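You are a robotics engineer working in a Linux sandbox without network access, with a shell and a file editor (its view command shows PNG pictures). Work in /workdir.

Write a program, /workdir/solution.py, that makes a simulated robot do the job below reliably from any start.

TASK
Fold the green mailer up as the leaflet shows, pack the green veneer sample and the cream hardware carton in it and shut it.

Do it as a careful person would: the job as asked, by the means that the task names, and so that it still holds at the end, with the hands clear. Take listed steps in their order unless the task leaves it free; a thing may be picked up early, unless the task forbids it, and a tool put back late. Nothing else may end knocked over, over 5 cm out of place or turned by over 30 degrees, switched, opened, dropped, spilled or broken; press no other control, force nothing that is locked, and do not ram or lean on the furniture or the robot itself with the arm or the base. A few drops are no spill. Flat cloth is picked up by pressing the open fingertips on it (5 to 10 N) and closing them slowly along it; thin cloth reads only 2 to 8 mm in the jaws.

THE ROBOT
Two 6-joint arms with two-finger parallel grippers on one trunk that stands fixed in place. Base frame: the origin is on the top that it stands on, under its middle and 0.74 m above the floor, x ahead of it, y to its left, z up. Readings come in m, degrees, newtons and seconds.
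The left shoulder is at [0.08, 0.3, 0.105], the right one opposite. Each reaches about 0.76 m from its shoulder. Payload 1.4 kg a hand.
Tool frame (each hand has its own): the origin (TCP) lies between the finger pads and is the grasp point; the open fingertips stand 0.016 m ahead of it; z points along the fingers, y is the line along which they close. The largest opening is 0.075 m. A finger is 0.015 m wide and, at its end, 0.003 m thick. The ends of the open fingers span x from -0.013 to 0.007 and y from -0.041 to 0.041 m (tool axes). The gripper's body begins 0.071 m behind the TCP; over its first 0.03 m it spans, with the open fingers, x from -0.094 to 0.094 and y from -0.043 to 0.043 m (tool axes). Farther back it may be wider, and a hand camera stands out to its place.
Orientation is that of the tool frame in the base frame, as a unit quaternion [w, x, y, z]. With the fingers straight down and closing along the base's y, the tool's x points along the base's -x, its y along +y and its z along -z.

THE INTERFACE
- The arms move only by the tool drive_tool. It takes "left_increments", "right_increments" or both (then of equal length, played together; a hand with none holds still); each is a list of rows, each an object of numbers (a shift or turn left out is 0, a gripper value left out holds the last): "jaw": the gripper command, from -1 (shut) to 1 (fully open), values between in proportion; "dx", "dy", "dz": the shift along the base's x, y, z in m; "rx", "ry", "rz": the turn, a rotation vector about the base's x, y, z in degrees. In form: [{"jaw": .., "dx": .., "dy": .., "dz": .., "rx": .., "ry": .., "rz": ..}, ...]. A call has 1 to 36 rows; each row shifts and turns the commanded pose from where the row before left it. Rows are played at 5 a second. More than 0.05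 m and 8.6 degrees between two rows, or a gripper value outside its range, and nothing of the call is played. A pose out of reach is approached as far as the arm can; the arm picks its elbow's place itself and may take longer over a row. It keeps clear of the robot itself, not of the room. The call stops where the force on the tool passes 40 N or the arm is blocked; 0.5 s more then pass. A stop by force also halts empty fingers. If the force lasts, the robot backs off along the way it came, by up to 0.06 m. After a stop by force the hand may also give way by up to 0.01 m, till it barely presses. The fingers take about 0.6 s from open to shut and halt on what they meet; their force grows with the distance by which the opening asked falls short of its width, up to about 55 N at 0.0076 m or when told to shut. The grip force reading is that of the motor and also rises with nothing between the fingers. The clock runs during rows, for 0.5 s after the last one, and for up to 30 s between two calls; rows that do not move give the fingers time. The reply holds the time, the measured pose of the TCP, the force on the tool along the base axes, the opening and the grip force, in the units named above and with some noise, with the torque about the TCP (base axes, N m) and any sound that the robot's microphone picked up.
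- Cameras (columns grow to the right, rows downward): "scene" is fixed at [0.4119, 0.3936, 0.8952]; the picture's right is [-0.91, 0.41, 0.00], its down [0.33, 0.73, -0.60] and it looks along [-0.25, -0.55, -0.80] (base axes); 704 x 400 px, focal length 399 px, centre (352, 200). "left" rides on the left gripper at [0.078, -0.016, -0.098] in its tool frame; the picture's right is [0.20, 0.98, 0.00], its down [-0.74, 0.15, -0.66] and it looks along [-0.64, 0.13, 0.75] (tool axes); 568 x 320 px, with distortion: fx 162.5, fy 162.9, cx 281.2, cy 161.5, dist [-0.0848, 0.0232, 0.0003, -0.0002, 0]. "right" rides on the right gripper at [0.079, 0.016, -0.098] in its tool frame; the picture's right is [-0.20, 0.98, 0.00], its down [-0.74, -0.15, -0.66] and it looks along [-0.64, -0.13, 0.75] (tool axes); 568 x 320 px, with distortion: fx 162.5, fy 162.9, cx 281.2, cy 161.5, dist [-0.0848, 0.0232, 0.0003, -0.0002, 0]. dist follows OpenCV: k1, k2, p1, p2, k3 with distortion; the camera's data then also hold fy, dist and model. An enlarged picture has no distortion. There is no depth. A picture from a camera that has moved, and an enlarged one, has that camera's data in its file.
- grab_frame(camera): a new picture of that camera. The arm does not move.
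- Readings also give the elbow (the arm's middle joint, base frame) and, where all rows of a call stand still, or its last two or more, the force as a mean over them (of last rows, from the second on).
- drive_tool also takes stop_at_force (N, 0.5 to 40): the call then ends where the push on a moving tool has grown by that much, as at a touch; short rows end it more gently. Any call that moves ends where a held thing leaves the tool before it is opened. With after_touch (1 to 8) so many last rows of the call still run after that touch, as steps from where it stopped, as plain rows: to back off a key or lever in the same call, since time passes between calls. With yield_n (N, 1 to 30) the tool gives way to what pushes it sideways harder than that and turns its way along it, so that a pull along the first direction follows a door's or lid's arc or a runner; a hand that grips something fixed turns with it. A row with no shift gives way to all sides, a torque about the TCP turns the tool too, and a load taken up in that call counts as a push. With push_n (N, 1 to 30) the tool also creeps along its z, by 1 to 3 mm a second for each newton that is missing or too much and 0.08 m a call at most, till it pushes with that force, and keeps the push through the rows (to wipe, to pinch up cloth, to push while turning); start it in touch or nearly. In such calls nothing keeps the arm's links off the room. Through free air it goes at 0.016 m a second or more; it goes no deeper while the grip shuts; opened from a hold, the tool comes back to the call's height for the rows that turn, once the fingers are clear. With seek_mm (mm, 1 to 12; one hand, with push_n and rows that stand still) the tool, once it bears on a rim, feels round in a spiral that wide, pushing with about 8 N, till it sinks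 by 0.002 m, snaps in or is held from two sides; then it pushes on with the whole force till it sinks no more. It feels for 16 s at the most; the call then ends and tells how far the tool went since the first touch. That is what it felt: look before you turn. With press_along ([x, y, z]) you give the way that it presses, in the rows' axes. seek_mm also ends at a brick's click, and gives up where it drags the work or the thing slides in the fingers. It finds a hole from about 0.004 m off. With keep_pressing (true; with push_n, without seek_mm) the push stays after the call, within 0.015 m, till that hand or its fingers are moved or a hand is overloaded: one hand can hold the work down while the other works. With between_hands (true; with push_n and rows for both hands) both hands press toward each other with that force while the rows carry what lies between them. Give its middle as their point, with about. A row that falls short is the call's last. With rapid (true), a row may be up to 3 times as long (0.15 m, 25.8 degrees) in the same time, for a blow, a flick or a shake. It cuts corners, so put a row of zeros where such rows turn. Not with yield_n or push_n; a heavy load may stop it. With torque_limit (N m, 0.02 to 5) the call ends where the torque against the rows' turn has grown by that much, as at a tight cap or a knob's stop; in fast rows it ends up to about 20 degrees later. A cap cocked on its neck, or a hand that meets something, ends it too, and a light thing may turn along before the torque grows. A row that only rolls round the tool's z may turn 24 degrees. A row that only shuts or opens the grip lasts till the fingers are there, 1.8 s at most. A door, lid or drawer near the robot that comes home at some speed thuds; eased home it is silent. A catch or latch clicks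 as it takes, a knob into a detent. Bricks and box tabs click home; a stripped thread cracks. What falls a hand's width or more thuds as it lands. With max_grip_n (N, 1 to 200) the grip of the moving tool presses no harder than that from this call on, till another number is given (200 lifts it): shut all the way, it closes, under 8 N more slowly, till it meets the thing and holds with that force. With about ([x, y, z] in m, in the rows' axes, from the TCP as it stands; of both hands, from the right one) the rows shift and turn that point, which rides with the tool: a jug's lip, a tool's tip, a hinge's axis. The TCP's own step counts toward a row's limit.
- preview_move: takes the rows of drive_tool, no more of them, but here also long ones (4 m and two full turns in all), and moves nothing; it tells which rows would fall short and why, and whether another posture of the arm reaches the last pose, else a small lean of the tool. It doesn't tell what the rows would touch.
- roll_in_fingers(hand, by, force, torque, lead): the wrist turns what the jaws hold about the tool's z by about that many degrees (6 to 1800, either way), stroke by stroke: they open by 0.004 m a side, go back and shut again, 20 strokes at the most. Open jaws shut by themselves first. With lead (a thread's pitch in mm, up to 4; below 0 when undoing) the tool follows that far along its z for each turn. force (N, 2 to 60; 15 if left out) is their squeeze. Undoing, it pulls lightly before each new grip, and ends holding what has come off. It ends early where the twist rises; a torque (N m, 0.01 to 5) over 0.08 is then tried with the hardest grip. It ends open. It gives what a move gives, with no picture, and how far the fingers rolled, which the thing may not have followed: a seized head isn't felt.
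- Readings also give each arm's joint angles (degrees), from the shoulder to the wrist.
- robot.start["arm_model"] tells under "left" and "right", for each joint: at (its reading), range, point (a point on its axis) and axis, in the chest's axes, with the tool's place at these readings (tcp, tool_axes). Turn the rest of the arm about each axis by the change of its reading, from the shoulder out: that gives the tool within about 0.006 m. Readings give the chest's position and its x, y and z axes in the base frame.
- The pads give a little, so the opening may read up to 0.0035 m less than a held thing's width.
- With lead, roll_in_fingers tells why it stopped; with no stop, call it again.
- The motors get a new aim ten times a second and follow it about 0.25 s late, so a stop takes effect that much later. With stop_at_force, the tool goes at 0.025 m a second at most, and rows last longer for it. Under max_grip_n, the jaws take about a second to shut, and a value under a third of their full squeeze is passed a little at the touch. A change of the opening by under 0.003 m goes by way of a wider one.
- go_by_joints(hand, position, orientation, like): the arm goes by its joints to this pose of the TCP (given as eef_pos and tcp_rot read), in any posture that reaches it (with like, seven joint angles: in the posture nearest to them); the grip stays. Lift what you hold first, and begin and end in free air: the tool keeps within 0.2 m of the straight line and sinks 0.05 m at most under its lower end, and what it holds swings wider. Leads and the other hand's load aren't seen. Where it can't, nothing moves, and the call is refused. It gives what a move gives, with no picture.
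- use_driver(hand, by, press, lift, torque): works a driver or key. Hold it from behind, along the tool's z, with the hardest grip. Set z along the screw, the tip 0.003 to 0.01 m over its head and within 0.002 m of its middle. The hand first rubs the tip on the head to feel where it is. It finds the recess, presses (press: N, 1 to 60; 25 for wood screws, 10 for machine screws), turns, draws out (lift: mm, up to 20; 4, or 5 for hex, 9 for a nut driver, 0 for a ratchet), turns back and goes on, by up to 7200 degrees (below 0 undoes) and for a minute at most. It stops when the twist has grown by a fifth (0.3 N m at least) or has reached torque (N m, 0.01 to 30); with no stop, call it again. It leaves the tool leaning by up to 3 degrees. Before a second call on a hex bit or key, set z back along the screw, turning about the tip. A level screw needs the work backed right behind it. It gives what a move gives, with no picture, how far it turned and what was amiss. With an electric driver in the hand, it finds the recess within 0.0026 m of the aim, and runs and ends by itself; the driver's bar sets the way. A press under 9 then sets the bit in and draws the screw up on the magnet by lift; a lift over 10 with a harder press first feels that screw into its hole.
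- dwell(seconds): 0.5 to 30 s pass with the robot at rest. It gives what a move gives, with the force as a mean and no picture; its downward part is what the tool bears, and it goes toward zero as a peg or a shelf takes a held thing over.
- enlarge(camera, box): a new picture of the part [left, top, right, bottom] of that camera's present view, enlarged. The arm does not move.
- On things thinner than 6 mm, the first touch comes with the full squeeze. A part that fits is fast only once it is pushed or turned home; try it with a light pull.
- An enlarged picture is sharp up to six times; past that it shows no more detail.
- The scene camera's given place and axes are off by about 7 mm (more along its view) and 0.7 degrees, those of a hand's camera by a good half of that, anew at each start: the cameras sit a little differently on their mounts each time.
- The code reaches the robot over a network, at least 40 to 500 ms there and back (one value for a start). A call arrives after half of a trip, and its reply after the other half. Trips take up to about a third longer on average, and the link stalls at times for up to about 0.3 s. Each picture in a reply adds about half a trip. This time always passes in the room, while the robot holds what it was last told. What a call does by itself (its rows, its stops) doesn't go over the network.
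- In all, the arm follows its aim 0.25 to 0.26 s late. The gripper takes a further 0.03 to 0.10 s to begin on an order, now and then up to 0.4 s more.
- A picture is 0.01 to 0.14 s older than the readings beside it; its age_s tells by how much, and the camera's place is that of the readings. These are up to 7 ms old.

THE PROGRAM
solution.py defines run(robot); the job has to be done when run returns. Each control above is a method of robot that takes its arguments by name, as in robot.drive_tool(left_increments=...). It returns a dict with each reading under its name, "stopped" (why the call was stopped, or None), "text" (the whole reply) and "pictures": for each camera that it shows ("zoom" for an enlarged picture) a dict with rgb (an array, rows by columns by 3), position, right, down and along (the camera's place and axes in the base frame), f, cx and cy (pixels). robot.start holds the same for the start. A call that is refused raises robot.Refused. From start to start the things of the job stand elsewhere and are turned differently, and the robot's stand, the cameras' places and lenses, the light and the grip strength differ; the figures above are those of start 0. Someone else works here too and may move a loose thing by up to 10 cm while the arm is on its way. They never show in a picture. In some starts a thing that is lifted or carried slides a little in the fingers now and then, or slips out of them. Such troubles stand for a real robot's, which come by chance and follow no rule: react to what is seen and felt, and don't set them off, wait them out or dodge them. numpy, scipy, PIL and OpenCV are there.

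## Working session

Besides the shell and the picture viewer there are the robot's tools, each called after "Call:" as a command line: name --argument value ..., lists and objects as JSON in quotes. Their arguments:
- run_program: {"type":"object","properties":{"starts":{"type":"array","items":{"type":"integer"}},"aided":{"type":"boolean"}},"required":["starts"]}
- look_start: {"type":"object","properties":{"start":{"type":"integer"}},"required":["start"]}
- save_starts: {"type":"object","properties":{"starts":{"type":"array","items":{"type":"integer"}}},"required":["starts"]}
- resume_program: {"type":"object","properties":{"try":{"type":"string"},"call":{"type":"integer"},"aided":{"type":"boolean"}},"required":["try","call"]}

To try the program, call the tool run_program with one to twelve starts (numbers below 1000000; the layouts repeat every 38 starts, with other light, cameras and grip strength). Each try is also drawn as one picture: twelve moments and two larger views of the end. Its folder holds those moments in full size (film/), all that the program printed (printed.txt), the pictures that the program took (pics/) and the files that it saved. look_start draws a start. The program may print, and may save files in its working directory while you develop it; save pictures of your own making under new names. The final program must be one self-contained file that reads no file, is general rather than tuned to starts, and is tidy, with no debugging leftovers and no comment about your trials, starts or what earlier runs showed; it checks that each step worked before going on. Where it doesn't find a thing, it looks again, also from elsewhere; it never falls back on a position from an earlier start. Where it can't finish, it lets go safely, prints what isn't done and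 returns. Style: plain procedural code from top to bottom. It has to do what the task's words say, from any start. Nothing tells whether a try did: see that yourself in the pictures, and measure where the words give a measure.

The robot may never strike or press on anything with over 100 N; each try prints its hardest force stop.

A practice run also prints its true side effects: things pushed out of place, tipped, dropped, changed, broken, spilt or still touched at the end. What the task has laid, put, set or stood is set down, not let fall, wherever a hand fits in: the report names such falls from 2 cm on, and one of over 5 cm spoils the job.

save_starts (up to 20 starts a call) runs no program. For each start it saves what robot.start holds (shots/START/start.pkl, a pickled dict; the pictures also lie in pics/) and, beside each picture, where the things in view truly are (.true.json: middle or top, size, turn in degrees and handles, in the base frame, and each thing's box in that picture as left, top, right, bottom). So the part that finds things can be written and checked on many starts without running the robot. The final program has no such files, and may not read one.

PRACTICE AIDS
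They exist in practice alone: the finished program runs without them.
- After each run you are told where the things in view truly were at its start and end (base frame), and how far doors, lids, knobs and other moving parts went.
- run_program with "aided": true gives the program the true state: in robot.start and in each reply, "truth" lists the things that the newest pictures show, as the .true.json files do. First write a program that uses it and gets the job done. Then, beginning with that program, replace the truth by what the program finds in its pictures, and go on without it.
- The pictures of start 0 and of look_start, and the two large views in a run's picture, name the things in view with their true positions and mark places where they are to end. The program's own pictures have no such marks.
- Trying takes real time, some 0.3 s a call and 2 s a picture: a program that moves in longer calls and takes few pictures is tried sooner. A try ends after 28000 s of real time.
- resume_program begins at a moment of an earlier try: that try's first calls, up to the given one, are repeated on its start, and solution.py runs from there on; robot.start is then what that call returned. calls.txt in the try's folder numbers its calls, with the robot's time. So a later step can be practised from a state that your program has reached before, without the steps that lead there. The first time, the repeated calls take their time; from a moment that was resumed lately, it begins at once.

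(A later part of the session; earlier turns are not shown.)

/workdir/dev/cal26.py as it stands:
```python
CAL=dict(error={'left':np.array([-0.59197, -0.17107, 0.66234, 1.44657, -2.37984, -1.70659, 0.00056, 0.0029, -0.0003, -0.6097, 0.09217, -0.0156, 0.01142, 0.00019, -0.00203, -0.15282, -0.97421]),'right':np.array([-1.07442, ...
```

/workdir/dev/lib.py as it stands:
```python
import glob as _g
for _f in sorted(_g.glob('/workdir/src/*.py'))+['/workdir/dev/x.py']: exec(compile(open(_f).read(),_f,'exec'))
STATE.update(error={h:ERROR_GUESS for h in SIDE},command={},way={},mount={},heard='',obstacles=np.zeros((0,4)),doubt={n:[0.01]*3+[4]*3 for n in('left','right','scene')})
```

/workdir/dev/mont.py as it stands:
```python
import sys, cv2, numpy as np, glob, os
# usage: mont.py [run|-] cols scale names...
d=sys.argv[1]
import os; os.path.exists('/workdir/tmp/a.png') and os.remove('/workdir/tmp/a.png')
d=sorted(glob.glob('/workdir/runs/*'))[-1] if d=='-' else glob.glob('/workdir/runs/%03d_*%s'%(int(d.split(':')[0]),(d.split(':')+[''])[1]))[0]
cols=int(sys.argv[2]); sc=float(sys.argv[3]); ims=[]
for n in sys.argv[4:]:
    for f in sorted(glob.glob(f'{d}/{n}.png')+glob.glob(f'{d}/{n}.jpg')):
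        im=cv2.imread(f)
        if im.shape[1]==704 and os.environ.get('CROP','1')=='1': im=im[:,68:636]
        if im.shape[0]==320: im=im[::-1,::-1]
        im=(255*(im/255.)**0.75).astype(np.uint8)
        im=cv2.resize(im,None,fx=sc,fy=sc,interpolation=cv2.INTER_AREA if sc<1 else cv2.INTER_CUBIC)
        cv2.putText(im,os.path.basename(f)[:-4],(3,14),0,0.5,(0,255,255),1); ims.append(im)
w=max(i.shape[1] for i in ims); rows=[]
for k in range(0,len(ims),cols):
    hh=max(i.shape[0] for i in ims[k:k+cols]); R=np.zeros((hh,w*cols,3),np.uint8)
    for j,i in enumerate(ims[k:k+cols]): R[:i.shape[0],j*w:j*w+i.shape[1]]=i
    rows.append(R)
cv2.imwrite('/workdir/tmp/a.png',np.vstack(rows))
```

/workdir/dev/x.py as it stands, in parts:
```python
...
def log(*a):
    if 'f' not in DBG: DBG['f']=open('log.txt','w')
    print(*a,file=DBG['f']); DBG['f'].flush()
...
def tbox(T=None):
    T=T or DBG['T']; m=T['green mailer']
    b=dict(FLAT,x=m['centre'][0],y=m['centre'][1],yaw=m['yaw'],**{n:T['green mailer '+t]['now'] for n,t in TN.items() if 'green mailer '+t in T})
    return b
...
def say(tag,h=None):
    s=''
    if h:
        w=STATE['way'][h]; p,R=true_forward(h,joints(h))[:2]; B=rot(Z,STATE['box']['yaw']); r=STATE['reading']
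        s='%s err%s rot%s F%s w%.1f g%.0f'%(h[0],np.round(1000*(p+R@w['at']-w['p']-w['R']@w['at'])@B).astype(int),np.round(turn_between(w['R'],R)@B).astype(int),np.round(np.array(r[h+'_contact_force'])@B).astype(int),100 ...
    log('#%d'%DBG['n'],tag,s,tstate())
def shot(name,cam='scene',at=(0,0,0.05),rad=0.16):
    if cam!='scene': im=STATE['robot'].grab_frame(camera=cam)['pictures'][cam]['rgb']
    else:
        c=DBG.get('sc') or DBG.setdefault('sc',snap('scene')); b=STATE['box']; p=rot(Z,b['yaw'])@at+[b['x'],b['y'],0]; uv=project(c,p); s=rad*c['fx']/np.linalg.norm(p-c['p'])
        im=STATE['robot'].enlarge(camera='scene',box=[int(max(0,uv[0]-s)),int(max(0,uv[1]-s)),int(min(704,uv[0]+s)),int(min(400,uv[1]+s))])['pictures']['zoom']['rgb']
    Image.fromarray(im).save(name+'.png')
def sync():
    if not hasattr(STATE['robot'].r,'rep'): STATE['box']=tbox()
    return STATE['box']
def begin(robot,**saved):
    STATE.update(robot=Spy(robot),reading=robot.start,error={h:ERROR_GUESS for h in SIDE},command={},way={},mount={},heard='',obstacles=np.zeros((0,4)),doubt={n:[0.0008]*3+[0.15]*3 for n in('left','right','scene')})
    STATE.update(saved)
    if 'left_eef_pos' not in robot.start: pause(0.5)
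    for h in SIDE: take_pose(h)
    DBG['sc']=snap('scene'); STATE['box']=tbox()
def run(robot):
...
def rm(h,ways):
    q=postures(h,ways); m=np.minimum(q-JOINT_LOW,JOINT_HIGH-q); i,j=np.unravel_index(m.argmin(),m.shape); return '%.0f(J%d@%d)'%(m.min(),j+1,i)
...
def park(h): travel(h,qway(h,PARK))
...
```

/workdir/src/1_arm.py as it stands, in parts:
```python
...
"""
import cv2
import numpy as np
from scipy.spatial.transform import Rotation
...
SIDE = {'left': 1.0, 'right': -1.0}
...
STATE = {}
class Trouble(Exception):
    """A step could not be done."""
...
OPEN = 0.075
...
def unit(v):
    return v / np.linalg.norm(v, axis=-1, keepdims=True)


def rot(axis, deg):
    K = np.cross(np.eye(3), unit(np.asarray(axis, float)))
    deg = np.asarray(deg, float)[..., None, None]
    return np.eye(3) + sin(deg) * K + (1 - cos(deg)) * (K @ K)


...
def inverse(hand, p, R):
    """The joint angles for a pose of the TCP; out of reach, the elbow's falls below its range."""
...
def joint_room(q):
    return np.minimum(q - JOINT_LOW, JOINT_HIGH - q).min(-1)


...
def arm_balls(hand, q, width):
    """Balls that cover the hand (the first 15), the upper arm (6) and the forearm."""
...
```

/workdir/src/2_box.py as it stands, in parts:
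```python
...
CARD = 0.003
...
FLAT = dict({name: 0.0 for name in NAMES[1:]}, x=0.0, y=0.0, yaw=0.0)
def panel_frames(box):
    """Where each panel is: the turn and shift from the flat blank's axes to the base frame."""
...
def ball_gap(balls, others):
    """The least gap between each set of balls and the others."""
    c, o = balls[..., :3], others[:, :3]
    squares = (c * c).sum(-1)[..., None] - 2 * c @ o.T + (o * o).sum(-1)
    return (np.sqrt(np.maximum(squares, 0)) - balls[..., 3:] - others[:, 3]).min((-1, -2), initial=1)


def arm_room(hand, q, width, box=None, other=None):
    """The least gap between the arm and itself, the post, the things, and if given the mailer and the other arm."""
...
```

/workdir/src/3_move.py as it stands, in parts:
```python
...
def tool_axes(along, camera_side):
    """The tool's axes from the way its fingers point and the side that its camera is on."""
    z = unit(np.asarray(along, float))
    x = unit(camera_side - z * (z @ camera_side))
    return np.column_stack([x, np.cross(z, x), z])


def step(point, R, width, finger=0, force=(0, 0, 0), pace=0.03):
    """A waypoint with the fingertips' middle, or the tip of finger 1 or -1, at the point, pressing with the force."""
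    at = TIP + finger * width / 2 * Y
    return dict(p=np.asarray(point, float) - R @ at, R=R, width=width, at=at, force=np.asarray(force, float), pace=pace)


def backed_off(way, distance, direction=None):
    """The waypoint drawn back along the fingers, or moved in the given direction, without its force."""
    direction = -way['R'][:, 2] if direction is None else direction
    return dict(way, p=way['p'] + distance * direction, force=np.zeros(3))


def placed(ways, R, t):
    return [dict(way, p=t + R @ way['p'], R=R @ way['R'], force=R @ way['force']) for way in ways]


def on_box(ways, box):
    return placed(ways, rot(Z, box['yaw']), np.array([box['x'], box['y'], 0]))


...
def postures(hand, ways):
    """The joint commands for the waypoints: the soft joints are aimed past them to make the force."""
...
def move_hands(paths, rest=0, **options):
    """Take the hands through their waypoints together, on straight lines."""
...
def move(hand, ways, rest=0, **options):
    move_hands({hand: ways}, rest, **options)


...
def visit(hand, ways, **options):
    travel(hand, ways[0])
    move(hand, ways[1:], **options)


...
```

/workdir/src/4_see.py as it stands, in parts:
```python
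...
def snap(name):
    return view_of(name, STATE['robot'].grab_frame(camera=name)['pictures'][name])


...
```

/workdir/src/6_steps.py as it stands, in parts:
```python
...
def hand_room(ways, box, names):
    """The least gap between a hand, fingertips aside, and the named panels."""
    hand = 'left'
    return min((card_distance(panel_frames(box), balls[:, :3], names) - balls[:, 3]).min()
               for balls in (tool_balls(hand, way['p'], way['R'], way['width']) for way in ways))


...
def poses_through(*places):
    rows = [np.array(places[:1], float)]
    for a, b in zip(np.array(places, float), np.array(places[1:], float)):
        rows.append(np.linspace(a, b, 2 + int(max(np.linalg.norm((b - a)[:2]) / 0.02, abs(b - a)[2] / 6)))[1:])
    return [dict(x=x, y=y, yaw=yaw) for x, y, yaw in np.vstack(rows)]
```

View /workdir/tmp/a.png

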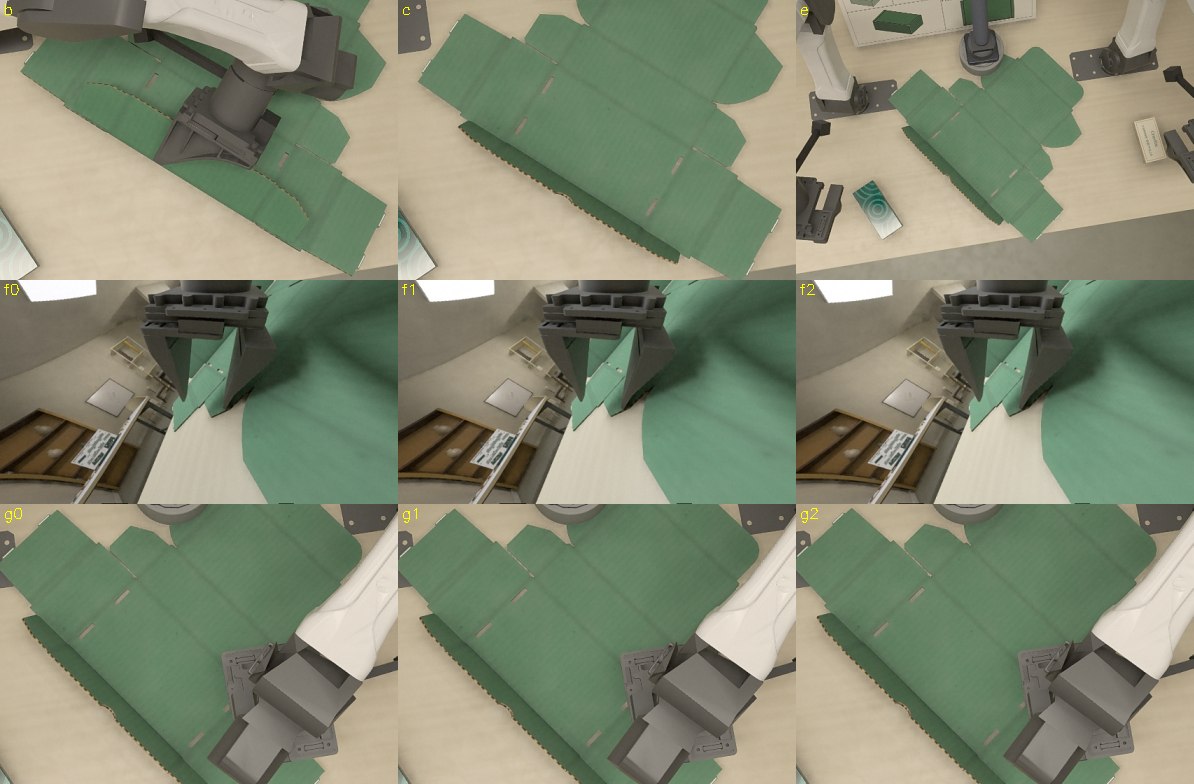

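```bash
cd /workdir && ./lg 14 | cut -c1-130 | sed 's/cmd.*g[0-9]* M/M/' | tail -32; sed -n 34,37p runs/022_start26/calls.txt; ls runs/022_start26/film | tr '\n' ' '; grep -n dwell dev/e9.py dev/e8.py | cut -c1-200
```

```text
 wait 0.5 76.3 35.5 16.2 1.3 [-0.64 0.73 0.03]
 wait 10 87.0 35.4 16.2 1.3 [-0.47 0.63 -0.01]
at85 wait 0.5 91.7 71.7 16.3 1.3 [1.64 -0.73 0.01]
None l 95 cmd [197 0 19] at [168.2 -0.3 16.8] F [-1.1 0.8 -1.4] m-6 M246,-19,2 50 t0 lfe=0 lbe=0 lo=0 ro=37 rt=16 ri=1 left hand o
 wait 0.5 96.0 37.4 16.2 1.2 [-0.66 0.45 0.24]
 wait 10 106.6 37.4 16.2 1.2 [-0.55 0.54 -0.03]
at85 wait 30 140.7 75.0 16.4 1.3 [1.67 -0.7 -0.12]
None l 144 cmd [197 0 19] at [165.1 1.5 19.4] F [-0.3 1.2 0.4] m-6 M246,-19,2 50 t0 lfe=0 lbe=0 lo=0 ro=41 rt=16 ri=1 left hand ou
 wait 0.5 145.0 41.4 16.3 1.3 [-0.35 -0. 0.22]
 wait 10 155.6 41.4 16.2 1.3 [-0.33 0.31 -0.01]
at115 wait 0.5 160.2 102.0 16.2 1.2 [1.37 -0.65 0.26]
None l 163 cmd [195 0 28] at [157.7 -0.8 25.6] F [0.6 -1.6 0.2] m-7 M246,-20,2 50 t0 lfe=0 lbe=0 lo=0 ro=52 rt=16 ri=1 left hand o
 wait 0.5 164.5 52.0 16.2 1.2 [-0.3 0.28 -0.12]
 wait 10 175.2 52.0 16.1 1.2 [-0.32 0.41 -0.11]
at145 wait 0.5 179.8 136.0 16.0 1.1 [0.92 -1.06 1.43]
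None l 183 cmd [192 0 36] at [153.5 1.1 34.2] F [-1.5 1.5 1.1] m-8 M246,-20,2 50 t0 lfe=0 lbe=0 lo=0 ro=72 rt=16 ri=1 left hand ou
 wait 0.5 184.5 72.9 16.0 1.1 [-0.66 0.83 -0.21]
 wait 10 195.2 72.9 16.0 1.1 [-0.46 0.54 -0.1]
at170 wait 0.5 199.8 140.9 16.0 1.1 [3.23 -0.74 9.37]
None l 204 cmd [189 0 43] at [148.4 1.8 40.2] F [0.9 -0.7 -0.3] m-9 M247,-20,2 50 t0 lfe=0 lbe=0 lo=0 ro=80 rt=16 ri=1 left hand o
 wait 0.5 204.6 80.1 16.0 1.1 [-0.11 0.04 0.04]
 wait 10 215.3 80.1 16.0 1.1 [-0.11 -0.12 0.04]
at176 wait 0.5 220.0 141.5 15.9 1.1 [3.73 -2.05 14.05]
None l 224 cmd [188 0 45] at [147.4 0.1 40.5] F [-1.2 -0.1 0.3] m-9 M247,-20,2 50 t0 lfe=0 lbe=0 lo=0 ro=82 rt=15 ri=1 left hand o
 wait 0.5 224.8 82.8 15.9 1.1 [-0.76 0.42 -0.18]
 wait 10 235.4 82.8 15.9 1.1 [-0.39 0.55 -0.06]
at176 wait 30 269.6 141.4 15.9 1.0 [3.77 -0.89 12.81]
None l 273 cmd [188 0 45] at [147.2 0.5 40.1] F [-0.9 0.6 0.2] m-9 M247,-20,2 50 t0 lfe=0 lbe=0 lo=0 ro=84 rt=15 ri=1 left hand ou
 wait 0.5 274.4 84.2 15.9 1.0 [-0.69 0.43 -0.06]
 wait 10 285.1 84.2 15.8 1.0 [-0.48 0.55 -0.01]
 wait 30 315.7 84.2 15.8 1.0 [-0.31 0.43 -0.06]
M247,-20,2 50 t0 lfe=0 lbe=0 ro=84 rt=15 ri=1
34 88.6 s drive_tool
35 96.5 s drive_tool
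36 97.6 s drive_tool
37 102.3 s drive_tool
00_0s.png 01_11s.png 02_23s.png 03_29s.png 04_41s.png 05_54s.png 06_67s.png 07_81s.png 08_96s.png 09_102s.png 10_125s.png 11_142s.png dev/e8.py:2:    G['r']=G['robot'].dwell(seconds=s); upd(G['r']); log(tag,'wait',s,G['r']['time'],ang('ro'),ang('rt'),ang('ri'),np.round(G['B0'][1].T@G['r']['left_mean force'],2))
```

```bash
cd /workdir
CROP=0 python3 dev/mont.py - 2 0.8 'film/0[78]*'
```

```text
(no output)
```

View /workdir/tmp/a.png

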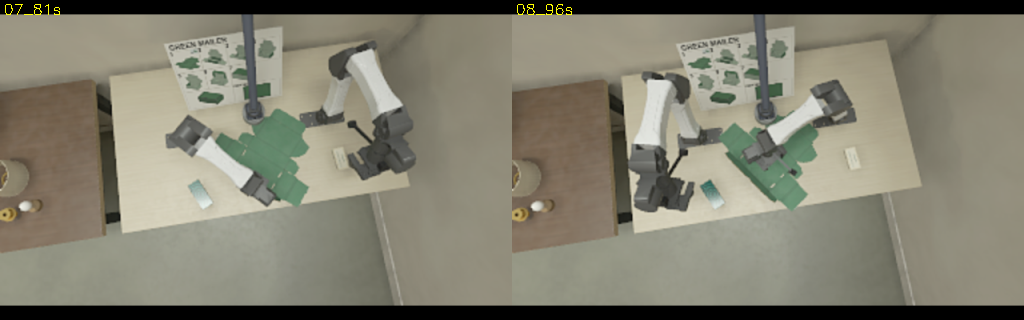

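```bash
cd /workdir
cat >> src/5_folds.py <<'EOF'
def grip(u, v, heading, side, width=0):
    """The fingertips either side of the flat card at (u, v), pointing along the heading, the camera to one side."""
    along = rot(Z, heading)[:, 0]
    return step([u, v, CARD / 2], tool_axes(along, side * np.cross(Z, along)), width, pace=0.02)


def on_panel(way, name, box, **changes):
    return placed([way], *panel_frames(dict(box, **changes))[name])[0]


EOF
cat >> dev/x.py <<'EOF'
def jr(h,ways): return joint_room(postures(h,ways)).min()
def ar(h,ways,w=0): return 1000*arm_room(h,postures(h,ways),w).min()
def gap2(A,B):
    a,b=arm_balls('left',postures('left',A),0),arm_balls('right',postures('right',B),0); return 1000*min(ball_gap(i,j) for i,j in zip(a,b))
EOF
cat > tmp/q.py <<'EOF'
exec(open('/workdir/dev/lib.py').read())
for x,y,w in ((.2,0,-90),(.24,0,-90),(.235,-.1,-62),(.24,-.24,-95),(.24,0,-60),(.24,-.1,-90)):
  box=dict(FLAT,x=x,y=y,yaw=w,front=65); print(x,y,w)
  for h in SIDE:
    res=[]
    for s,tag in((1,'+'),(-1,'-')):
      for phi in range(-20,91,10):
        for cs in (1,-1):
          g=grip(s*.105,.18,180+phi if s>0 else -phi,cs)
          ways=[on_panel(backed_off(g,.06),'wing'+tag,box,back=28)]+[on_panel(g,'wing'+tag,box,back=t) for t in range(28,121,13)]
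          res.append((int(min(jr(h,ways),ar(h,ways)+10)),tag,phi,cs,rm(h,ways),int(ar(h,ways))))
    print('  wing',h,sorted(res)[::-1][:3])
    res=[]
    for lean in range(-30,31,15):
      for cs in (1,-1):
          g=grip(0,-.0765,90+lean,cs); ways=[on_panel(backed_off(g,.06),'front',box)]+[on_panel(g,'front',box,front=t) for t in (35,65,92)]
          res.append((int(min(jr(h,ways),ar(h,ways)+10)),lean,cs,rm(h,ways),int(ar(h,ways))))
    print('  front',h,sorted(res)[::-1][:3])
EOF
python3 tmp/q.py | tr -d "'"
```

```text
0.2 0 -90
  wing left [(-23, -, 30, 1, -23(J4@0), -19), (-24, -, 20, 1, -17(J4@0), -34), (-28, -, 10, -1, -28(J4@0), -10)]
  front left [(-44, 15, 1, 0(J4@0), -54), (-49, 0, 1, 20(J4@0), -59), (-50, 30, 1, -23(J4@0), -60)]
  wing right [(-23, +, 30, -1, -23(J4@0), -19), (-24, +, 20, -1, -17(J4@0), -34), (-28, +, 10, 1, -28(J4@0), -10)]
  front right [(-44, -15, -1, 0(J4@0), -54), (-49, 0, -1, 20(J4@0), -59), (-50, 30, 1, -50(J6@0), -37)]
0.24 0 -90
  wing left [(-24, -, 20, 1, -24(J4@0), -34), (-31, -, 30, 1, -32(J4@0), -19), (-37, -, 10, -1, -37(J4@0), -10)]
  front left [(-22, 15, 1, 3(J4@0), -32), (-24, 30, 1, -22(J4@0), -34), (-36, -30, -1, -37(J6@0), -9)]
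  wing right [(-24, +, 20, -1, -24(J4@0), -34), (-31, +, 30, -1, -32(J4@0), -19), (-37, +, 10, 1, -37(J4@0), -10)]
  front right [(-22, -15, -1, 3(J4@0), -32), (-24, -30, -1, -22(J4@0), -34), (-36, 30, 1, -37(J6@0), -9)]
0.235 -0.1 -62
  wing left [(11, -, 30, -1, 11(J5@0), 4), (10, -, 20, -1, 10(J5@0), 28), (6, -, 10, -1, 7(J4@1), 20)]
  front left [(-22, -15, 1, -9(J4@1), -32), (-30, -30, 1, 29(J5@1), -40), (-34, 0, 1, -34(J3@1), -23)]
  wing right [(-61, +, 40, -1, -62(J4@0), 40), (-63, +, 30, -1, -63(J4@0), 26), (-63, +, 0, -1, -63(J4@0), -73)]
  front right [(-2, 0, -1, 11(J3@1), -12), (-16, 15, -1, -2(J3@1), -26), (-27, -15, -1, 24(J4@0), -37)]
0.24 -0.24 -95
  wing left [(14, -, 0, -1, 16(J4@8), 4), (11, -, 10, -1, 12(J5@0), 20), (7, -, 20, -1, 8(J5@0), 31)]
  front left [(-24, -30, 1, 36(J3@3), -34), (-28, -15, 1, -20(J3@3), -38), (-42, -30, -1, -42(J6@3), -8)]
  wing right [(-49, +, 10, -1, -50(J4@0), -58), (-59, +, 90, -1, -60(J4@0), 40), (-60, +, 90, 1, -60(J4@0), 34)]
  front right [(-13, -30, -1, 9(J4@0), -23), (-37, -15, -1, 13(J4@0), -47), (-40, 0, -1, 15(J4@0), -50)]
0.24 0 -60
  wing left [(4, -, 20, -1, 5(J4@0), 5), (0, -, 10, -1, -0(J3@8), -7), (-3, -, 30, -1, -3(J4@0), 0)]
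  front left [(-15, -15, 1, 16(J4@1), -25), (-17, 0, 1, -8(J4@1), -27), (-35, -30, 1, 28(J5@1), -45)]
  wing right [(-61, +, 30, -1, -61(J4@0), 40), (-63, +, 20, -1, -63(J4@0), 15), (-66, +, 10, -1, -66(J4@0), -35)]
  front right [(10, 15, -1, 10(J3@1), 0), (-1, 30, -1, -1(J3@1), 11), (-4, 15, 1, -4(J3@1), 6)]
0.24 -0.1 -90
  wing left [(5, -, 0, -1, 5(J3@8), 4), (2, -, 10, -1, 2(J5@0), 20), (-18, -, 20, -1, -18(J4@0), 28)]
  front left [(-23, 15, 1, -24(J4@0), -32), (-30, 0, 1, 12(J4@0), -40), (-37, -30, 1, 39(J5@1), -47)]
  wing right [(-35, +, 20, -1, -36(J4@0), -40), (-43, +, 30, -1, -43(J4@0), -24), (-47, +, 10, -1, -31(J4@0), -57)]
  front right [(-16, 30, -1, 8(J3@1), -26), (-21, -30, -1, -1(J4@0), -31), (-23, 15, -1, 25(J3@1), -33)]
```

```bash
cd /workdir && cat >> dev/lib.py <<'EOF'
def grid(xs,ys,ws): return np.stack(np.meshgrid(xs,ys,ws,indexing='ij'),-1)
def scan(h,ways,G,w=0):
    """min(joint room, arm room mm+5) of box-frame ways over pose grid G"""
    p=np.array([a['p'] for a in ways]); R=np.array([a['R'] for a in ways]); g=G.reshape(-1,3); B=rot(Z,g[:,2])[:,None]
    q=inverse(h,(B@p[...,None])[...,0]+np.c_[g[:,:2],0*g[:,0]][:,None],B@R); m=joint_room(q).min(1); ok=m>0
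    if ok.any(): m[ok]=np.minimum(m[ok],1000*arm_room(h,q[ok],w).min(1)+5)
    return m.reshape(G.shape[:-1])
def show(S,G):
    for j in range(G.shape[1])[::-1]: print('%5.2f'%G[0,j,0,1],' | '.join(''.join('.' if v<3 else str(min(9,int(v//3))) for v in S[i,j]) for i in range(G.shape[0])))
EOF
cat > tmp/q.py <<'EOF'
exec(open('/workdir/dev/lib.py').read())
G=grid([.2,.25,.3,.35],np.arange(-.3,.31,.1),np.arange(-180,180,15)); box=dict(FLAT,front=65)
W=[];K=[]
for s,tag in((1,'+'),(-1,'-')):
  for phi in range(-15,91,15):
    for cs in (1,-1):
      g=grip(s*.105,.18,180+phi if s>0 else -phi,cs)
      if hand_room([g],FLAT,['tuck','back','back ear'+tag])<-0.005: continue
      ways=[on_panel(backed_off(g,.05),'wing'+tag,box,back=30)]+[on_panel(g,'wing'+tag,box,back=t) for t in range(30,121,30)]
      W.append(scan('left',ways,G)); K.append((tag,phi,cs))
print(K); show(np.max(W,0),G); F=[]
for lean in range(-30,31,15):
  for cs in (1,-1):
    for u in(-.04,.04):
      g=grip(u,-.0765,90+lean,cs); F.append(scan('right',[on_panel(backed_off(g,.05),'front',box)]+[on_panel(g,'front',box,front=t) for t in (45,65,80)],G))
print(); show(np.minimum(np.max(W,0),np.max(F,0)),G)
EOF
python3 tmp/q.py | tr -d "'"
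```

```text
[(+, -15, 1), (+, 0, 1), (+, 15, 1), (+, 15, -1), (+, 30, 1), (+, 30, -1), (+, 45, 1), (+, 45, -1), (+, 60, -1), (+, 75, -1), (+, 90, -1), (-, -15, -1), (-, 0, -1), (-, 15, 1), (-, 15, -1), (-, 30, 1), (-, 30, -1), (-, 45, 1), (-, 45, -1), (-, 60, 1), (-, 75, 1), (-, 90, 1)]
 0.30 ........................ | ........................ | ........................ | ........................
 0.20 ........................ | ........................ | ........................ | ........................
 0.10 ........................ | ........................ | ........................ | ..........1.............
 0.00 ........................ | ........1............... | ........142............. | ........146.............
-0.10 ......141............... | ......244............... | ......22462............. | ......125682.....23.....
-0.20 .....245................ | .....2371.......1....... | .....226842.....1....... | ......25997.............
-0.30 .....173................ | .....169........1....... | ......5993.......2...... | ......19993......1......

 0.30 ........................ | ........................ | ........................ | ........................
 0.20 ........................ | ........................ | ........................ | ........................
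 0.10 ........................ | ........................ | ........................ | ..........1.............
 0.00 ........................ | ........1............... | ........142............. | ........146.............
-0.10 ........................ | ......213............... | ......22462............. | ......125682............
-0.20 ........................ | .....2..........1....... | .....224642.....1....... | ......25997.............
-0.30 ........................ | ................1....... | .......463.............. | ......19993.............
```

```bash
cd /workdir && cat > tmp/q.py <<'EOF'
exec(open('/workdir/dev/lib.py').read())
G=np.array(((.22,0,-90),(.25,0,-90),(.25,-.05,-90),(.25,-.1,-90),(.25,-.05,-75),(.235,-.1,-62),(.24,-.24,-95),(.25,-.2,-85))); box=dict(FLAT,front=65)
W=[];K=[]
for phi in range(0,61,10):
    for cs in (1,-1):
      g=grip(-.105,.18,-phi,cs)
      if hand_room([g],FLAT,['tuck','back','back ear-'])<-0.005: continue
      for w0 in (0,20,35):
       for w1 in (-15,0,20,35):
        ways=[on_panel(backed_off(g,.05),'wing-',box,back=25,**{'wing-':w0})]+[on_panel(g,'wing-',box,back=t,**{'wing-':w0+(w1-w0)*(t-25)/95}) for t in range(25,121,19)]
        W.append(scan('left',ways,G)); K.append((phi,cs,w0,w1))
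W=np.array(W);F=[];KF=[]
for lean in range(-30,31,10):
  for cs in (1,-1):
    for u in(-.04,.04,.08):
      g=grip(u,-.0765,90+lean,cs); F.append(scan('right',[on_panel(backed_off(g,.05),'front',box,front=80)]+[on_panel(g,'front',box,front=t) for t in (55,65,90)],G)); KF.append((lean,cs,u))
F=np.array(F)
for i,g in enumerate(G): print(g,[(int(W[k,i]),K[k]) for k in np.argsort(-W[:,i])[:3]],[(int(F[k,i]),KF[k]) for k in np.argsort(-F[:,i])[:2]])
EOF
python3 tmp/q.py | tr -d "'"
```

```text
[  0.22   0.   -90.  ] [(21, (20, -1, 35, -15)), (10, (20, -1, 35, 0)), (7, (10, -1, 20, -15))] [(-1, (30, -1, 0.08)), (-2, (-30, -1, 0.08))]
[  0.25   0.   -90.  ] [(16, (20, -1, 35, -15)), (14, (20, -1, 35, 0)), (9, (10, -1, 20, 0))] [(22, (30, -1, 0.04)), (19, (20, -1, 0.08))]
[  0.25  -0.05 -90.  ] [(25, (20, -1, 35, -15)), (16, (10, -1, 35, -15)), (15, (20, -1, 20, -15))] [(19, (20, -1, 0.04)), (18, (-10, -1, 0.08))]
[  0.25  -0.1  -90.  ] [(30, (20, -1, 35, -15)), (25, (10, -1, 35, -15)), (23, (20, -1, 20, -15))] [(19, (30, -1, -0.04)), (11, (-10, -1, -0.04))]
[  0.25  -0.05 -75.  ] [(25, (30, -1, 35, -15)), (20, (30, -1, 20, -15)), (18, (20, -1, 20, -15))] [(23, (0, -1, 0.04)), (22, (10, -1, 0.04))]
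[  0.235  -0.1   -62.   ] [(30, (30, -1, 35, -15)), (28, (30, -1, 20, -15)), (23, (40, -1, 20, -15))] [(19, (10, -1, -0.04)), (19, (30, 1, 0.08))]
[  0.24  -0.24 -95.  ] [(39, (10, -1, 35, -15)), (30, (10, -1, 20, -15)), (27, (20, -1, 20, 0))] [(7, (-30, -1, -0.04)), (0, (10, -1, 0.08))]
[  0.25  -0.2  -85.  ] [(39, (20, -1, 35, -15)), (33, (10, -1, 20, -15)), (33, (10, -1, 35, -15))] [(6, (-30, -1, -0.04)), (1, (-20, -1, -0.04))]
```

```bash
cd /workdir && python3 - <<'EOF'
s=open('src/6_steps.py').read()
s+='''def carry(poses):
    """Take the mailer by its front wall and slide it through the poses, as far as one stroke goes."""
    box, best = STATE['box'], (0, None, None)
    for hand, side, lean, wall in product(SIDE, (1, -1), (-25, 0, 25), (70, 90, 105)):
        hold = on_panel(grip(0, -0.078, 90 + lean, side), 'front', FLAT, front=wall)
        ways = [on_box([hold], pose)[0] for pose in poses]
        q = np.array([postures(hand, [backed_off(way, distance) for way in ways]) for distance in (0, 0.06)])
        room = np.minimum.accumulate(np.minimum(joint_room(q) - 3, 1000 * arm_room(hand, q, OPEN) - 8).min(0))
        count = (room > 0).sum()
        if count and count + min(room[count - 1], 20) / 40 > best[0]:
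            best = (count + min(room[count - 1], 20) / 40, hand, ways[:count])
    _, hand, ways = best
    if hand is None:
        raise Trouble('no hand reaches the front wall')
    first, last = dict(ways[0], width=OPEN), dict(ways[-1], width=OPEN)
    visit(hand, [backed_off(first, 0.06), first] + ways[:1] * 4 + ways + [last, last, backed_off(last, 0.06)], max_grip_n=200)
    STATE['box'] = dict(box, **poses[len(ways) - 1])
    return hand, len(ways)


'''
open('src/6_steps.py','w').write(s)
s=open('src/1_arm.py').read().replace("import cv2\n","from itertools import product\n\nimport cv2\n")
open('src/1_arm.py','w').write(s)
s=open('dev/x.py').read()
s=s.replace("DBG['sc']=snap('scene'); STATE['box']=tbox()","DBG['sc']=snap('scene'); STATE['box']=dict(FLAT,**saved['box']) if 'box' in saved else tbox(); sync()")
s=s.replace("b=dict(FLAT,x=m","b=dict(STATE.get('box',FLAT),x=m")
open('dev/x.py','w').write(s)
EOF
cat > dev/x2.py <<'EOF'
def main(robot):
    begin(robot,**CAL,box=dict(x=.244,y=-.018,yaw=49,front=65)); box=sync()
    P=poses_through((box['x'],box['y'],box['yaw']),(0.31,0,box['yaw']-10),(0.31,0,-60),(0.25,-0.02,-90))
    while len(P)>1: h,n=carry(P); log('@',h,n,len(P)); P=P[n-1:]; park(h); snap('scene'); say('carried')
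    box=sync(); H=lambda t,z=0,w=0:dict(backed_off(on_panel(grip(0.04,-0.078,112,-1),'front',box,front=t),z,Z),width=w)
    visit('right',[backed_off(H(78,0,0.06),0.06),H(78,0,0.06),H(70),H(70),H(70),H(57,0.045)],rest=2); shot('a',rad=0.25); say('lifted','right')
    W=lambda t,w:on_panel(grip(-0.105,0.18,-20,-1),'wing-',box,back=t,**{'wing-':w})
    g=backed_off(W(0,28),0.05,Z); U=rot(Z,box['yaw'])[:,0]
    visit('left',[dict(backed_off(g,0.09,unit(-U+0.1*Z)),width=OPEN),dict(g,width=OPEN)]); shot('b','left'); say('around','left')
    move('left',[g],rest=2); say('gripped','left')
    for t,f in ((24,80),(50,90),(75,90),(100,75),(120,65),(128,65),(70,65)):
        move_hands({'left':[W(t,28-28*t/125)],'right':[H(f)]}); snap('scene'); say(t,'left')
        if t==120: shot('c',rad=0.25)
    g=dict(W(65,8),width=0.06); move('left',[g,g,backed_off(g,0.06)]); sync(); park('left'); shot('d',rad=0.25); say('done')
EOF
./mo 26 dev/cal26.py dev/x2.py
```

```text
mock: sim 26 s, 6 calls, cpu 0.6 s
  File "/workdir/solution.py", line 401, in travel
    play({hand: (q, [STATE['way'][hand]['width']] * (len(q) // 3) + [way['width']] * (len(q) - len(q) // 3))})
  File "/workdir/solution.py", line 326, in play
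    raise Trouble('the %s arm cannot reach a pose' % hand)
Trouble: the left arm cannot reach a pose
@ left 28 28
```

```bash
cd /workdir && cat >> dev/x.py <<'EOF'
_play=play
def play(tracks,**o):
    for h,(q,w) in tracks.items():
        m=joint_room(q)
        if m.min()<2: log('@ tight',h,'row',m.argmin(),'of',len(q),np.round(q[m.argmin()]),[f.line[:50] for f in traceback.extract_stack() if f.name=='main'])
    _play(tracks,**o)
EOF
./mo 26 dev/cal26.py dev/x2.py | grep @
```

```text
@ left 28 28
@ tight left row 10 of 11 [ -1.  64.  44. 109.  37. -32.] ["visit('left',[dict(backed_off(g,0.09,unit(-U+0.1*Z"]
```

```bash
cd /workdir && python3 - <<'EOF'
s=open('dev/x2.py').read()
s=s.replace("W=lambda t,w:on_panel(grip(-0.105,0.18,-20,-1)","W=lambda t,w,a=-17:on_panel(grip(-0.105,0.18,a,-1)").replace("dict(backed_off(g,0.09,unit(-U+0.1*Z)),width=OPEN)","dict(backed_off(W(0,30,0),1,-0.08*U+0.055*Z),width=OPEN)")
open('dev/x2.py','w').write(s)
EOF
./mo 26 dev/cal26.py dev/x2.py
```

```text
mock: sim 60 s, 18 calls, cpu 1.5 s
@ left 28 28
```

Call:
resume_program --try "022_start26" --call 33 --aided true

```text
start 26: the program ran to its end; ended at 153 s after 31 calls; force stops 0; side effects: sample box front is still touched; picture: runs/023_start26/film.png
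truly, at the start (base frame, m): green mailer middle [0.246, -0.018, 0.002], turned 49.0 degrees; green veneer sample middle [0.312, -0.277, 0.008], turned -155.0 degrees; green mailer inside top [0.243, -0.016, 0.003], turned 49.0 degrees; cream hardware carton middle [0.254, 0.339, 0.009], turned 5.0 degrees; green mailer right inner wall middle [0.373, 0.131, 0.002], turned to 0.0 degrees (shut 90.0, open 0.0); green mailer right wall top middle [0.352, 0.105, 0.002], turned to 0.0 degrees (shut 90.0, open 0.0); green mailer left front ear middle [0.233, -0.165, 0.002], turned to -0.0 degrees (shut 90.0, open 0.0); green mailer right back ear middle [0.259, 0.128, 0.002], turned to 0.0 degrees (shut 90.0, open 0.0); green mailer right outer wall middle [0.33, 0.08, 0.002], turned to -0.0 degrees (shut 90.0, open 0.0); green mailer front wall middle [0.312, -0.075, 0.002], turned to 0.0 degrees (shut 90.0, open 0.0); green mailer right lid wing middle [0.186, 0.177, 0.002], turned to 0.0 degrees (shut 90.0, open 0.0); green mailer right front ear middle [0.389, 0.017, 0.002], turned to -0.0 degrees (shut 90.0, open 0.0); green mailer left outer wall middle [0.162, -0.116, 0.002], turned to -0.0 degrees (shut 90.0, open 0.0); green mailer left wall top middle [0.14, -0.142, 0.002], turned to 0.0 degrees (shut 90.0, open 0.0); green mailer left inner wall middle [0.118, -0.167, 0.002], turned to 0.0 degrees (shut 90.0, open 0.0); green mailer back wall middle [0.18, 0.038, 0.002], turned to -0.0 degrees (shut 90.0, open 0.0)
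truly, at the end (base frame, m): green mailer middle [0.254, -0.012, 0.002], turned -91.0 degrees; green veneer sample middle [0.312, -0.277, 0.008], turned -155.0 degrees; green mailer inside top [0.258, -0.012, 0.003], turned -91.0 degrees; cream hardware carton middle [0.254, 0.339, 0.009], turned 5.0 degrees; green mailer front wall middle [0.185, -0.011, 0.029], turned to 65.3 degrees (shut 90.0, open 0.0); green mailer right front ear middle [0.184, -0.131, 0.028], turned to -0.3 degrees (shut 90.0, open 0.0); green mailer right outer wall middle [0.253, -0.141, 0.002], turned to 0.3 degrees (shut 90.0, open 0.0); green mailer right wall top middle [0.252, -0.175, 0.002], turned to -0.1 degrees (shut 90.0, open 0.0); green mailer right inner wall middle [0.252, -0.208, 0.002], turned to -0.1 degrees (shut 90.0, open 0.0); green mailer left front ear middle [0.186, 0.109, 0.028], turned to -0.5 degrees (shut 90.0, open 0.0); green mailer back wall middle [0.341, -0.013, 0.004], turned to 3.7 degrees (shut 90.0, open 0.0); green mailer right back ear middle [0.338, -0.133, 0.004], turned to 0.3 degrees (shut 90.0, open 0.0); green mailer left outer wall middle [0.255, 0.117, 0.002], turned to 0.6 degrees (shut 90.0, open 0.0); green mailer left wall top middle [0.255, 0.151, 0.002], turned to 0.0 degrees (shut 90.0, open 0.0); green mailer left back ear middle [0.34, 0.107, 0.004], turned to 1.2 degrees (shut 90.0, open 0.0); green mailer lid middle [0.426, -0.014, 0.008], turned to -0.7 degrees (shut 90.0, open 0.0)
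truly, parts that move: green mailer right inner wall turns from 90 (shut) to 0 (open) degrees: 0 at the start, -0.1 to 0 on the way, -0.1 at the end; green mailer right wall top turns from 90 (shut) to 0 (open) degrees: 0 at the start, -0.1 to 0 on the way, -0.1 at the end; green mailer left front ear turns from 90 (shut) to 0 (open) degrees: -0 at the start, -0.6 to -0 on the way, -0.5 at the end; green mailer right back ear turns from 90 (shut) to 0 (open) degrees: 0 at the start, 0 to 0.3 on the way, 0.3 at the end; green mailer right outer wall turns from 90 (shut) to 0 (open) degrees: -0 at the start, -0 to 1.1 on the way, 0.3 at the end; green mailer front wall turns from 90 (shut) to 0 (open) degrees: 0 at the start, 0 to 121.4 on the way, 65.3 at the end; green mailer right lid wing turns from 90 (shut) to 0 (open) degrees: 0 at the start, 0 to 0.1 on the way, 0.1 at the end; green mailer right front ear turns from 90 (shut) to 0 (open) degrees: -0 at the start, -0.4 to -0 on the way, -0.3 at the end
```

```bash
cd /workdir && ./lg; python3 dev/mont.py - 2 0.9 a b c d
```

```text
== 023_start26
@ left 28 28
#6 carried M270,-16,-87 tilt3 F=66 B=3
#9 lifted r err[2 -1 -6] rot[-1 -1 0] F[0 0 0] w2.0 g60 M251,-22,-91 tilt9 F=49
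#12 around l err[-2 2 1] rot[0 0 0] F[-1 -3 0] w75.0 g0 M251,-21,-91 tilt9 
#13 gripped l err[-2 2 -1] rot[0 0 0] F[0 0 -1] w0.0 g46 M251,-21,-91 tilt9 
#15 24 l err[-2 3 -2] rot[-1 0 0] F[-1 1 1] w0.0 g46 M252,-14,-91 F=79
#17 50 l err[-2 2 0] rot[-1 0 1] F[0 1 1] w0.0 g46 M254,-13,-91 F=89
#19 75 l err[-1 3 1] rot[-1 0 0] F[0 0 0] w0.0 g46 M254,-13,-91 
#21 100 l err[-1 2 1] rot[-1 0 0] F[0 2 1] w0.0 g47 M254,-12,-90 F=75
#23 120 l err[-2 2 2] rot[-1 0 0] F[-1 0 0] w0.0 g46 M254,-12,-91 F=65
#26 128 l err[-2 2 2] rot[-1 0 0] F[0 0 1] w0.0 g46 M254,-12,-91 
#28 70 l err[0 0 1] rot[0 0 0] F[1 -2 -1] w0.0 g46 M254,-12,-91 
#31 done M254,-12,-91 
```

View /workdir/tmp/a.png

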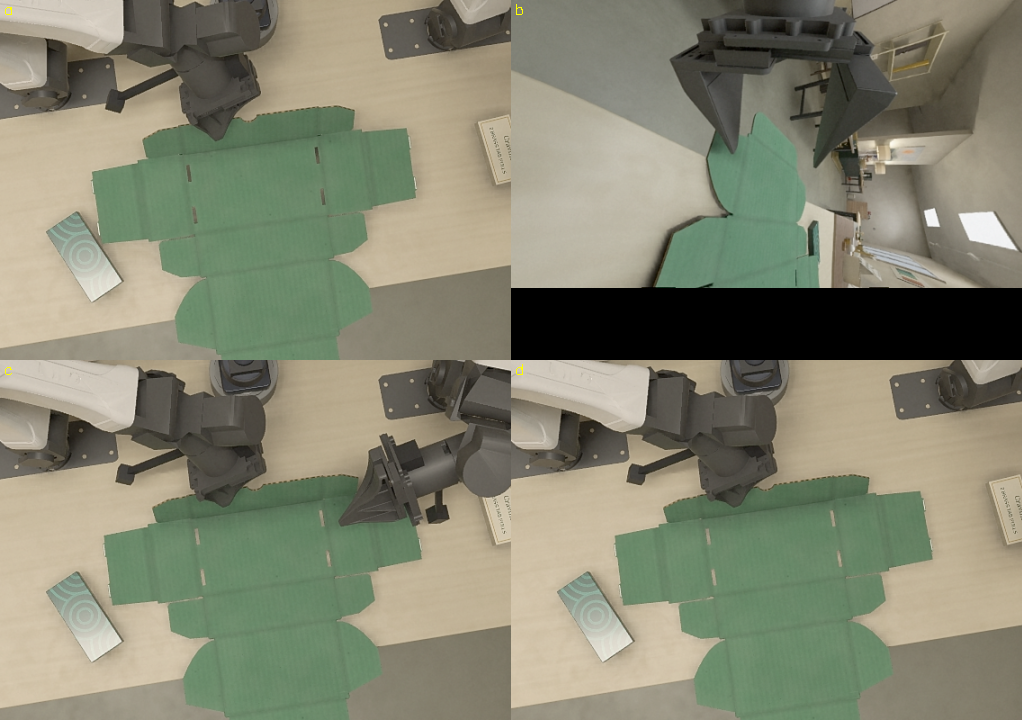

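```bash
cd /workdir && tail -n 28 runs/023_start26/calls.txt | head -5; python3 - <<'EOF'
s=open('dev/x2.py').read()
a=s.index("    P=poses"); b=s.index("    box=sync(); H=")
s=s[:a]+s[b:]
s=s.replace("x=.244,y=-.018,yaw=49","x=.27,y=-.016,yaw=-87").replace("H(57,0.045)","H(54,0.062)").replace("backed_off(W(0,28),0.05,Z)","backed_off(W(0,28),0.034,Z)").replace("0.055*Z","0.034*Z")
s=s.replace("H(70),H(70),H(70),H(54,0.062)],rest=2)","H(70),H(70),H(70)]); box=dict(box,x=.25,y=-.02,yaw=-90); move('right',[H(54,0.062)],rest=2)")
open('dev/x2.py','w').write(s)
EOF
./mo 26 dev/cal26.py dev/x2.py
```

```text
37 114.4 s drive_tool
38 117.9 s drive_tool
39 118.2 s grab_frame
40 121.6 s drive_tool
41 124.9 s drive_tool
mock: sim 41 s, 15 calls, cpu 0.9 s
```

Call:
resume_program --try "023_start26" --call 38 --aided true

```text
start 26: the program ran to its end; ended at 155 s after 27 calls; force stops 0; side effects: sample box front is still touched; picture: runs/024_start26/film.png
truly, at the start (base frame, m): green mailer middle [0.246, -0.018, 0.002], turned 49.0 degrees; green veneer sample middle [0.312, -0.277, 0.008], turned -155.0 degrees; green mailer inside top [0.243, -0.016, 0.003], turned 49.0 degrees; cream hardware carton middle [0.254, 0.339, 0.009], turned 5.0 degrees; green mailer right inner wall middle [0.373, 0.131, 0.002], turned to 0.0 degrees (shut 90.0, open 0.0); green mailer right wall top middle [0.352, 0.105, 0.002], turned to 0.0 degrees (shut 90.0, open 0.0); green mailer left front ear middle [0.233, -0.165, 0.002], turned to -0.0 degrees (shut 90.0, open 0.0); green mailer right back ear middle [0.259, 0.128, 0.002], turned to 0.0 degrees (shut 90.0, open 0.0); green mailer right outer wall middle [0.33, 0.08, 0.002], turned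 to -0.0 degrees (shut 90.0, open 0.0); green mailer front wall middle [0.312, -0.075, 0.002], turned to 0.0 degrees (shut 90.0, open 0.0); green mailer right lid wing middle [0.186, 0.177, 0.002], turned to 0.0 degrees (shut 90.0, open 0.0); green mailer right front ear middle [0.389, 0.017, 0.002], turned to -0.0 degrees (shut 90.0, open 0.0); green mailer left outer wall middle [0.162, -0.116, 0.002], turned to -0.0 degrees (shut 90.0, open 0.0); green mailer left wall top middle [0.14, -0.142, 0.002], turned to 0.0 degrees (shut 90.0, open 0.0); green mailer left inner wall middle [0.118, -0.167, 0.002], turned to 0.0 degrees (shut 90.0, open 0.0); green mailer back wall middle [0.18, 0.038, 0.002], turned to -0.0 degrees (shut 90.0, open 0.0)
truly, at the end (base frame, m): green mailer middle [0.247, -0.02, 0.005], turned -90.0 degrees; green veneer sample middle [0.312, -0.277, 0.008], turned -155.0 degrees; green mailer inside top [0.252, -0.02, 0.006], turned -90.0 degrees; cream hardware carton middle [0.254, 0.339, 0.009], turned 5.0 degrees; green mailer front wall middle [0.179, -0.02, 0.035], turned to 62.6 degrees (shut 90.0, open 0.0); green mailer right front ear middle [0.179, -0.139, 0.034], turned to -0.3 degrees (shut 90.0, open 0.0); green mailer right outer wall middle [0.247, -0.149, 0.005], turned to 0.4 degrees (shut 90.0, open 0.0); green mailer right wall top middle [0.247, -0.183, 0.005], turned to -0.1 degrees (shut 90.0, open 0.0); green mailer back wall middle [0.335, -0.02, 0.002], turned to 3.9 degrees (shut 90.0, open 0.0); green mailer right inner wall middle [0.247, -0.216, 0.005], turned to -0.1 degrees (shut 90.0, open 0.0); green mailer left front ear middle [0.179, 0.1, 0.034], turned to -0.5 degrees (shut 90.0, open 0.0); green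 mailer right back ear middle [0.333, -0.14, 0.002], turned to 0.3 degrees (shut 90.0, open 0.0); green mailer left outer wall middle [0.248, 0.109, 0.005], turned to 0.1 degrees (shut 90.0, open 0.0); green mailer left wall top middle [0.248, 0.143, 0.005], turned to -0.0 degrees (shut 90.0, open 0.0); green mailer left back ear middle [0.333, 0.1, 0.002], turned to 0.1 degrees (shut 90.0, open 0.0); green mailer lid middle [0.42, -0.02, 0.003], turned to -0.4 degrees (shut 90.0, open 0.0)
truly, parts that move: green mailer right inner wall turns from 90 (shut) to 0 (open) degrees: 0 at the start, -0.1 to 0 on the way, -0.1 at the end; green mailer right wall top turns from 90 (shut) to 0 (open) degrees: 0 at the start, -0.1 to 0 on the way, -0.1 at the end; green mailer left front ear turns from 90 (shut) to 0 (open) degrees: -0 at the start, -0.6 to -0 on the way, -0.5 at the end; green mailer right back ear turns from 90 (shut) to 0 (open) degrees: 0 at the start, 0 to 0.3 on the way, 0.3 at the end; green mailer right outer wall turns from 90 (shut) to 0 (open) degrees: -0 at the start, -0 to 0.7 on the way, 0.4 at the end; green mailer front wall turns from 90 (shut) to 0 (open) degrees: 0 at the start, 0 to 102.8 on the way, 62.6 at the end; green mailer right lid wing turns from 90 (shut) to 0 (open) degrees: 0 at the start, 0 to 0.1 on the way, 0.1 at the end; green mailer right front ear turns from 90 (shut) to 0 (open) degrees: -0 at the start, -0.4 to -0 on the way, -0.3 at the end
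```

```bash
cd /workdir && ./lg; python3 dev/mont.py - 3 0.8 b c d
```

```text
== 024_start26
#5 lifted r err[3 -2 -6] rot[-1 0 0] F[0 0 -1] w2.0 g60 M241,-23,-90 tilt16 F=39 B=4
#8 around l err[-3 1 1] rot[0 1 0] F[0 -2 1] w75.0 g0 M241,-22,-90 tilt16 
#9 gripped l err[-2 1 -1] rot[0 1 0] F[-1 1 0] w0.0 g46 M241,-22,-90 tilt16 
#11 24 l err[-2 2 -2] rot[0 1 0] F[0 1 0] w0.0 g47 M247,-21,-90 tilt3 F=77
#13 50 l err[-2 2 -1] rot[0 0 1] F[0 3 0] w0.0 g46 M249,-20,-91 tilt4 F=86
#15 75 l err[-2 3 0] rot[-1 0 1] F[-1 1 0] w0.0 g46 M250,-20,-91 tilt4 
#17 100 l err[-1 1 2] rot[-1 0 1] F[1 1 1] w0.0 g46 M250,-20,-90 tilt4 F=71
#19 120 l err[-1 0 -1] rot[-1 0 0] F[0 0 1] w0.0 g46 M248,-20,-90 tilt3 F=63
#22 128 l err[-1 1 0] rot[-1 0 0] F[-1 0 0] w0.0 g46 M248,-20,-90 tilt3 
#24 70 l err[-1 0 -1] rot[1 0 0] F[1 -1 0] w0.0 g46 M248,-20,-90 tilt3 
#27 done M247,-20,-90 tilt3 
```

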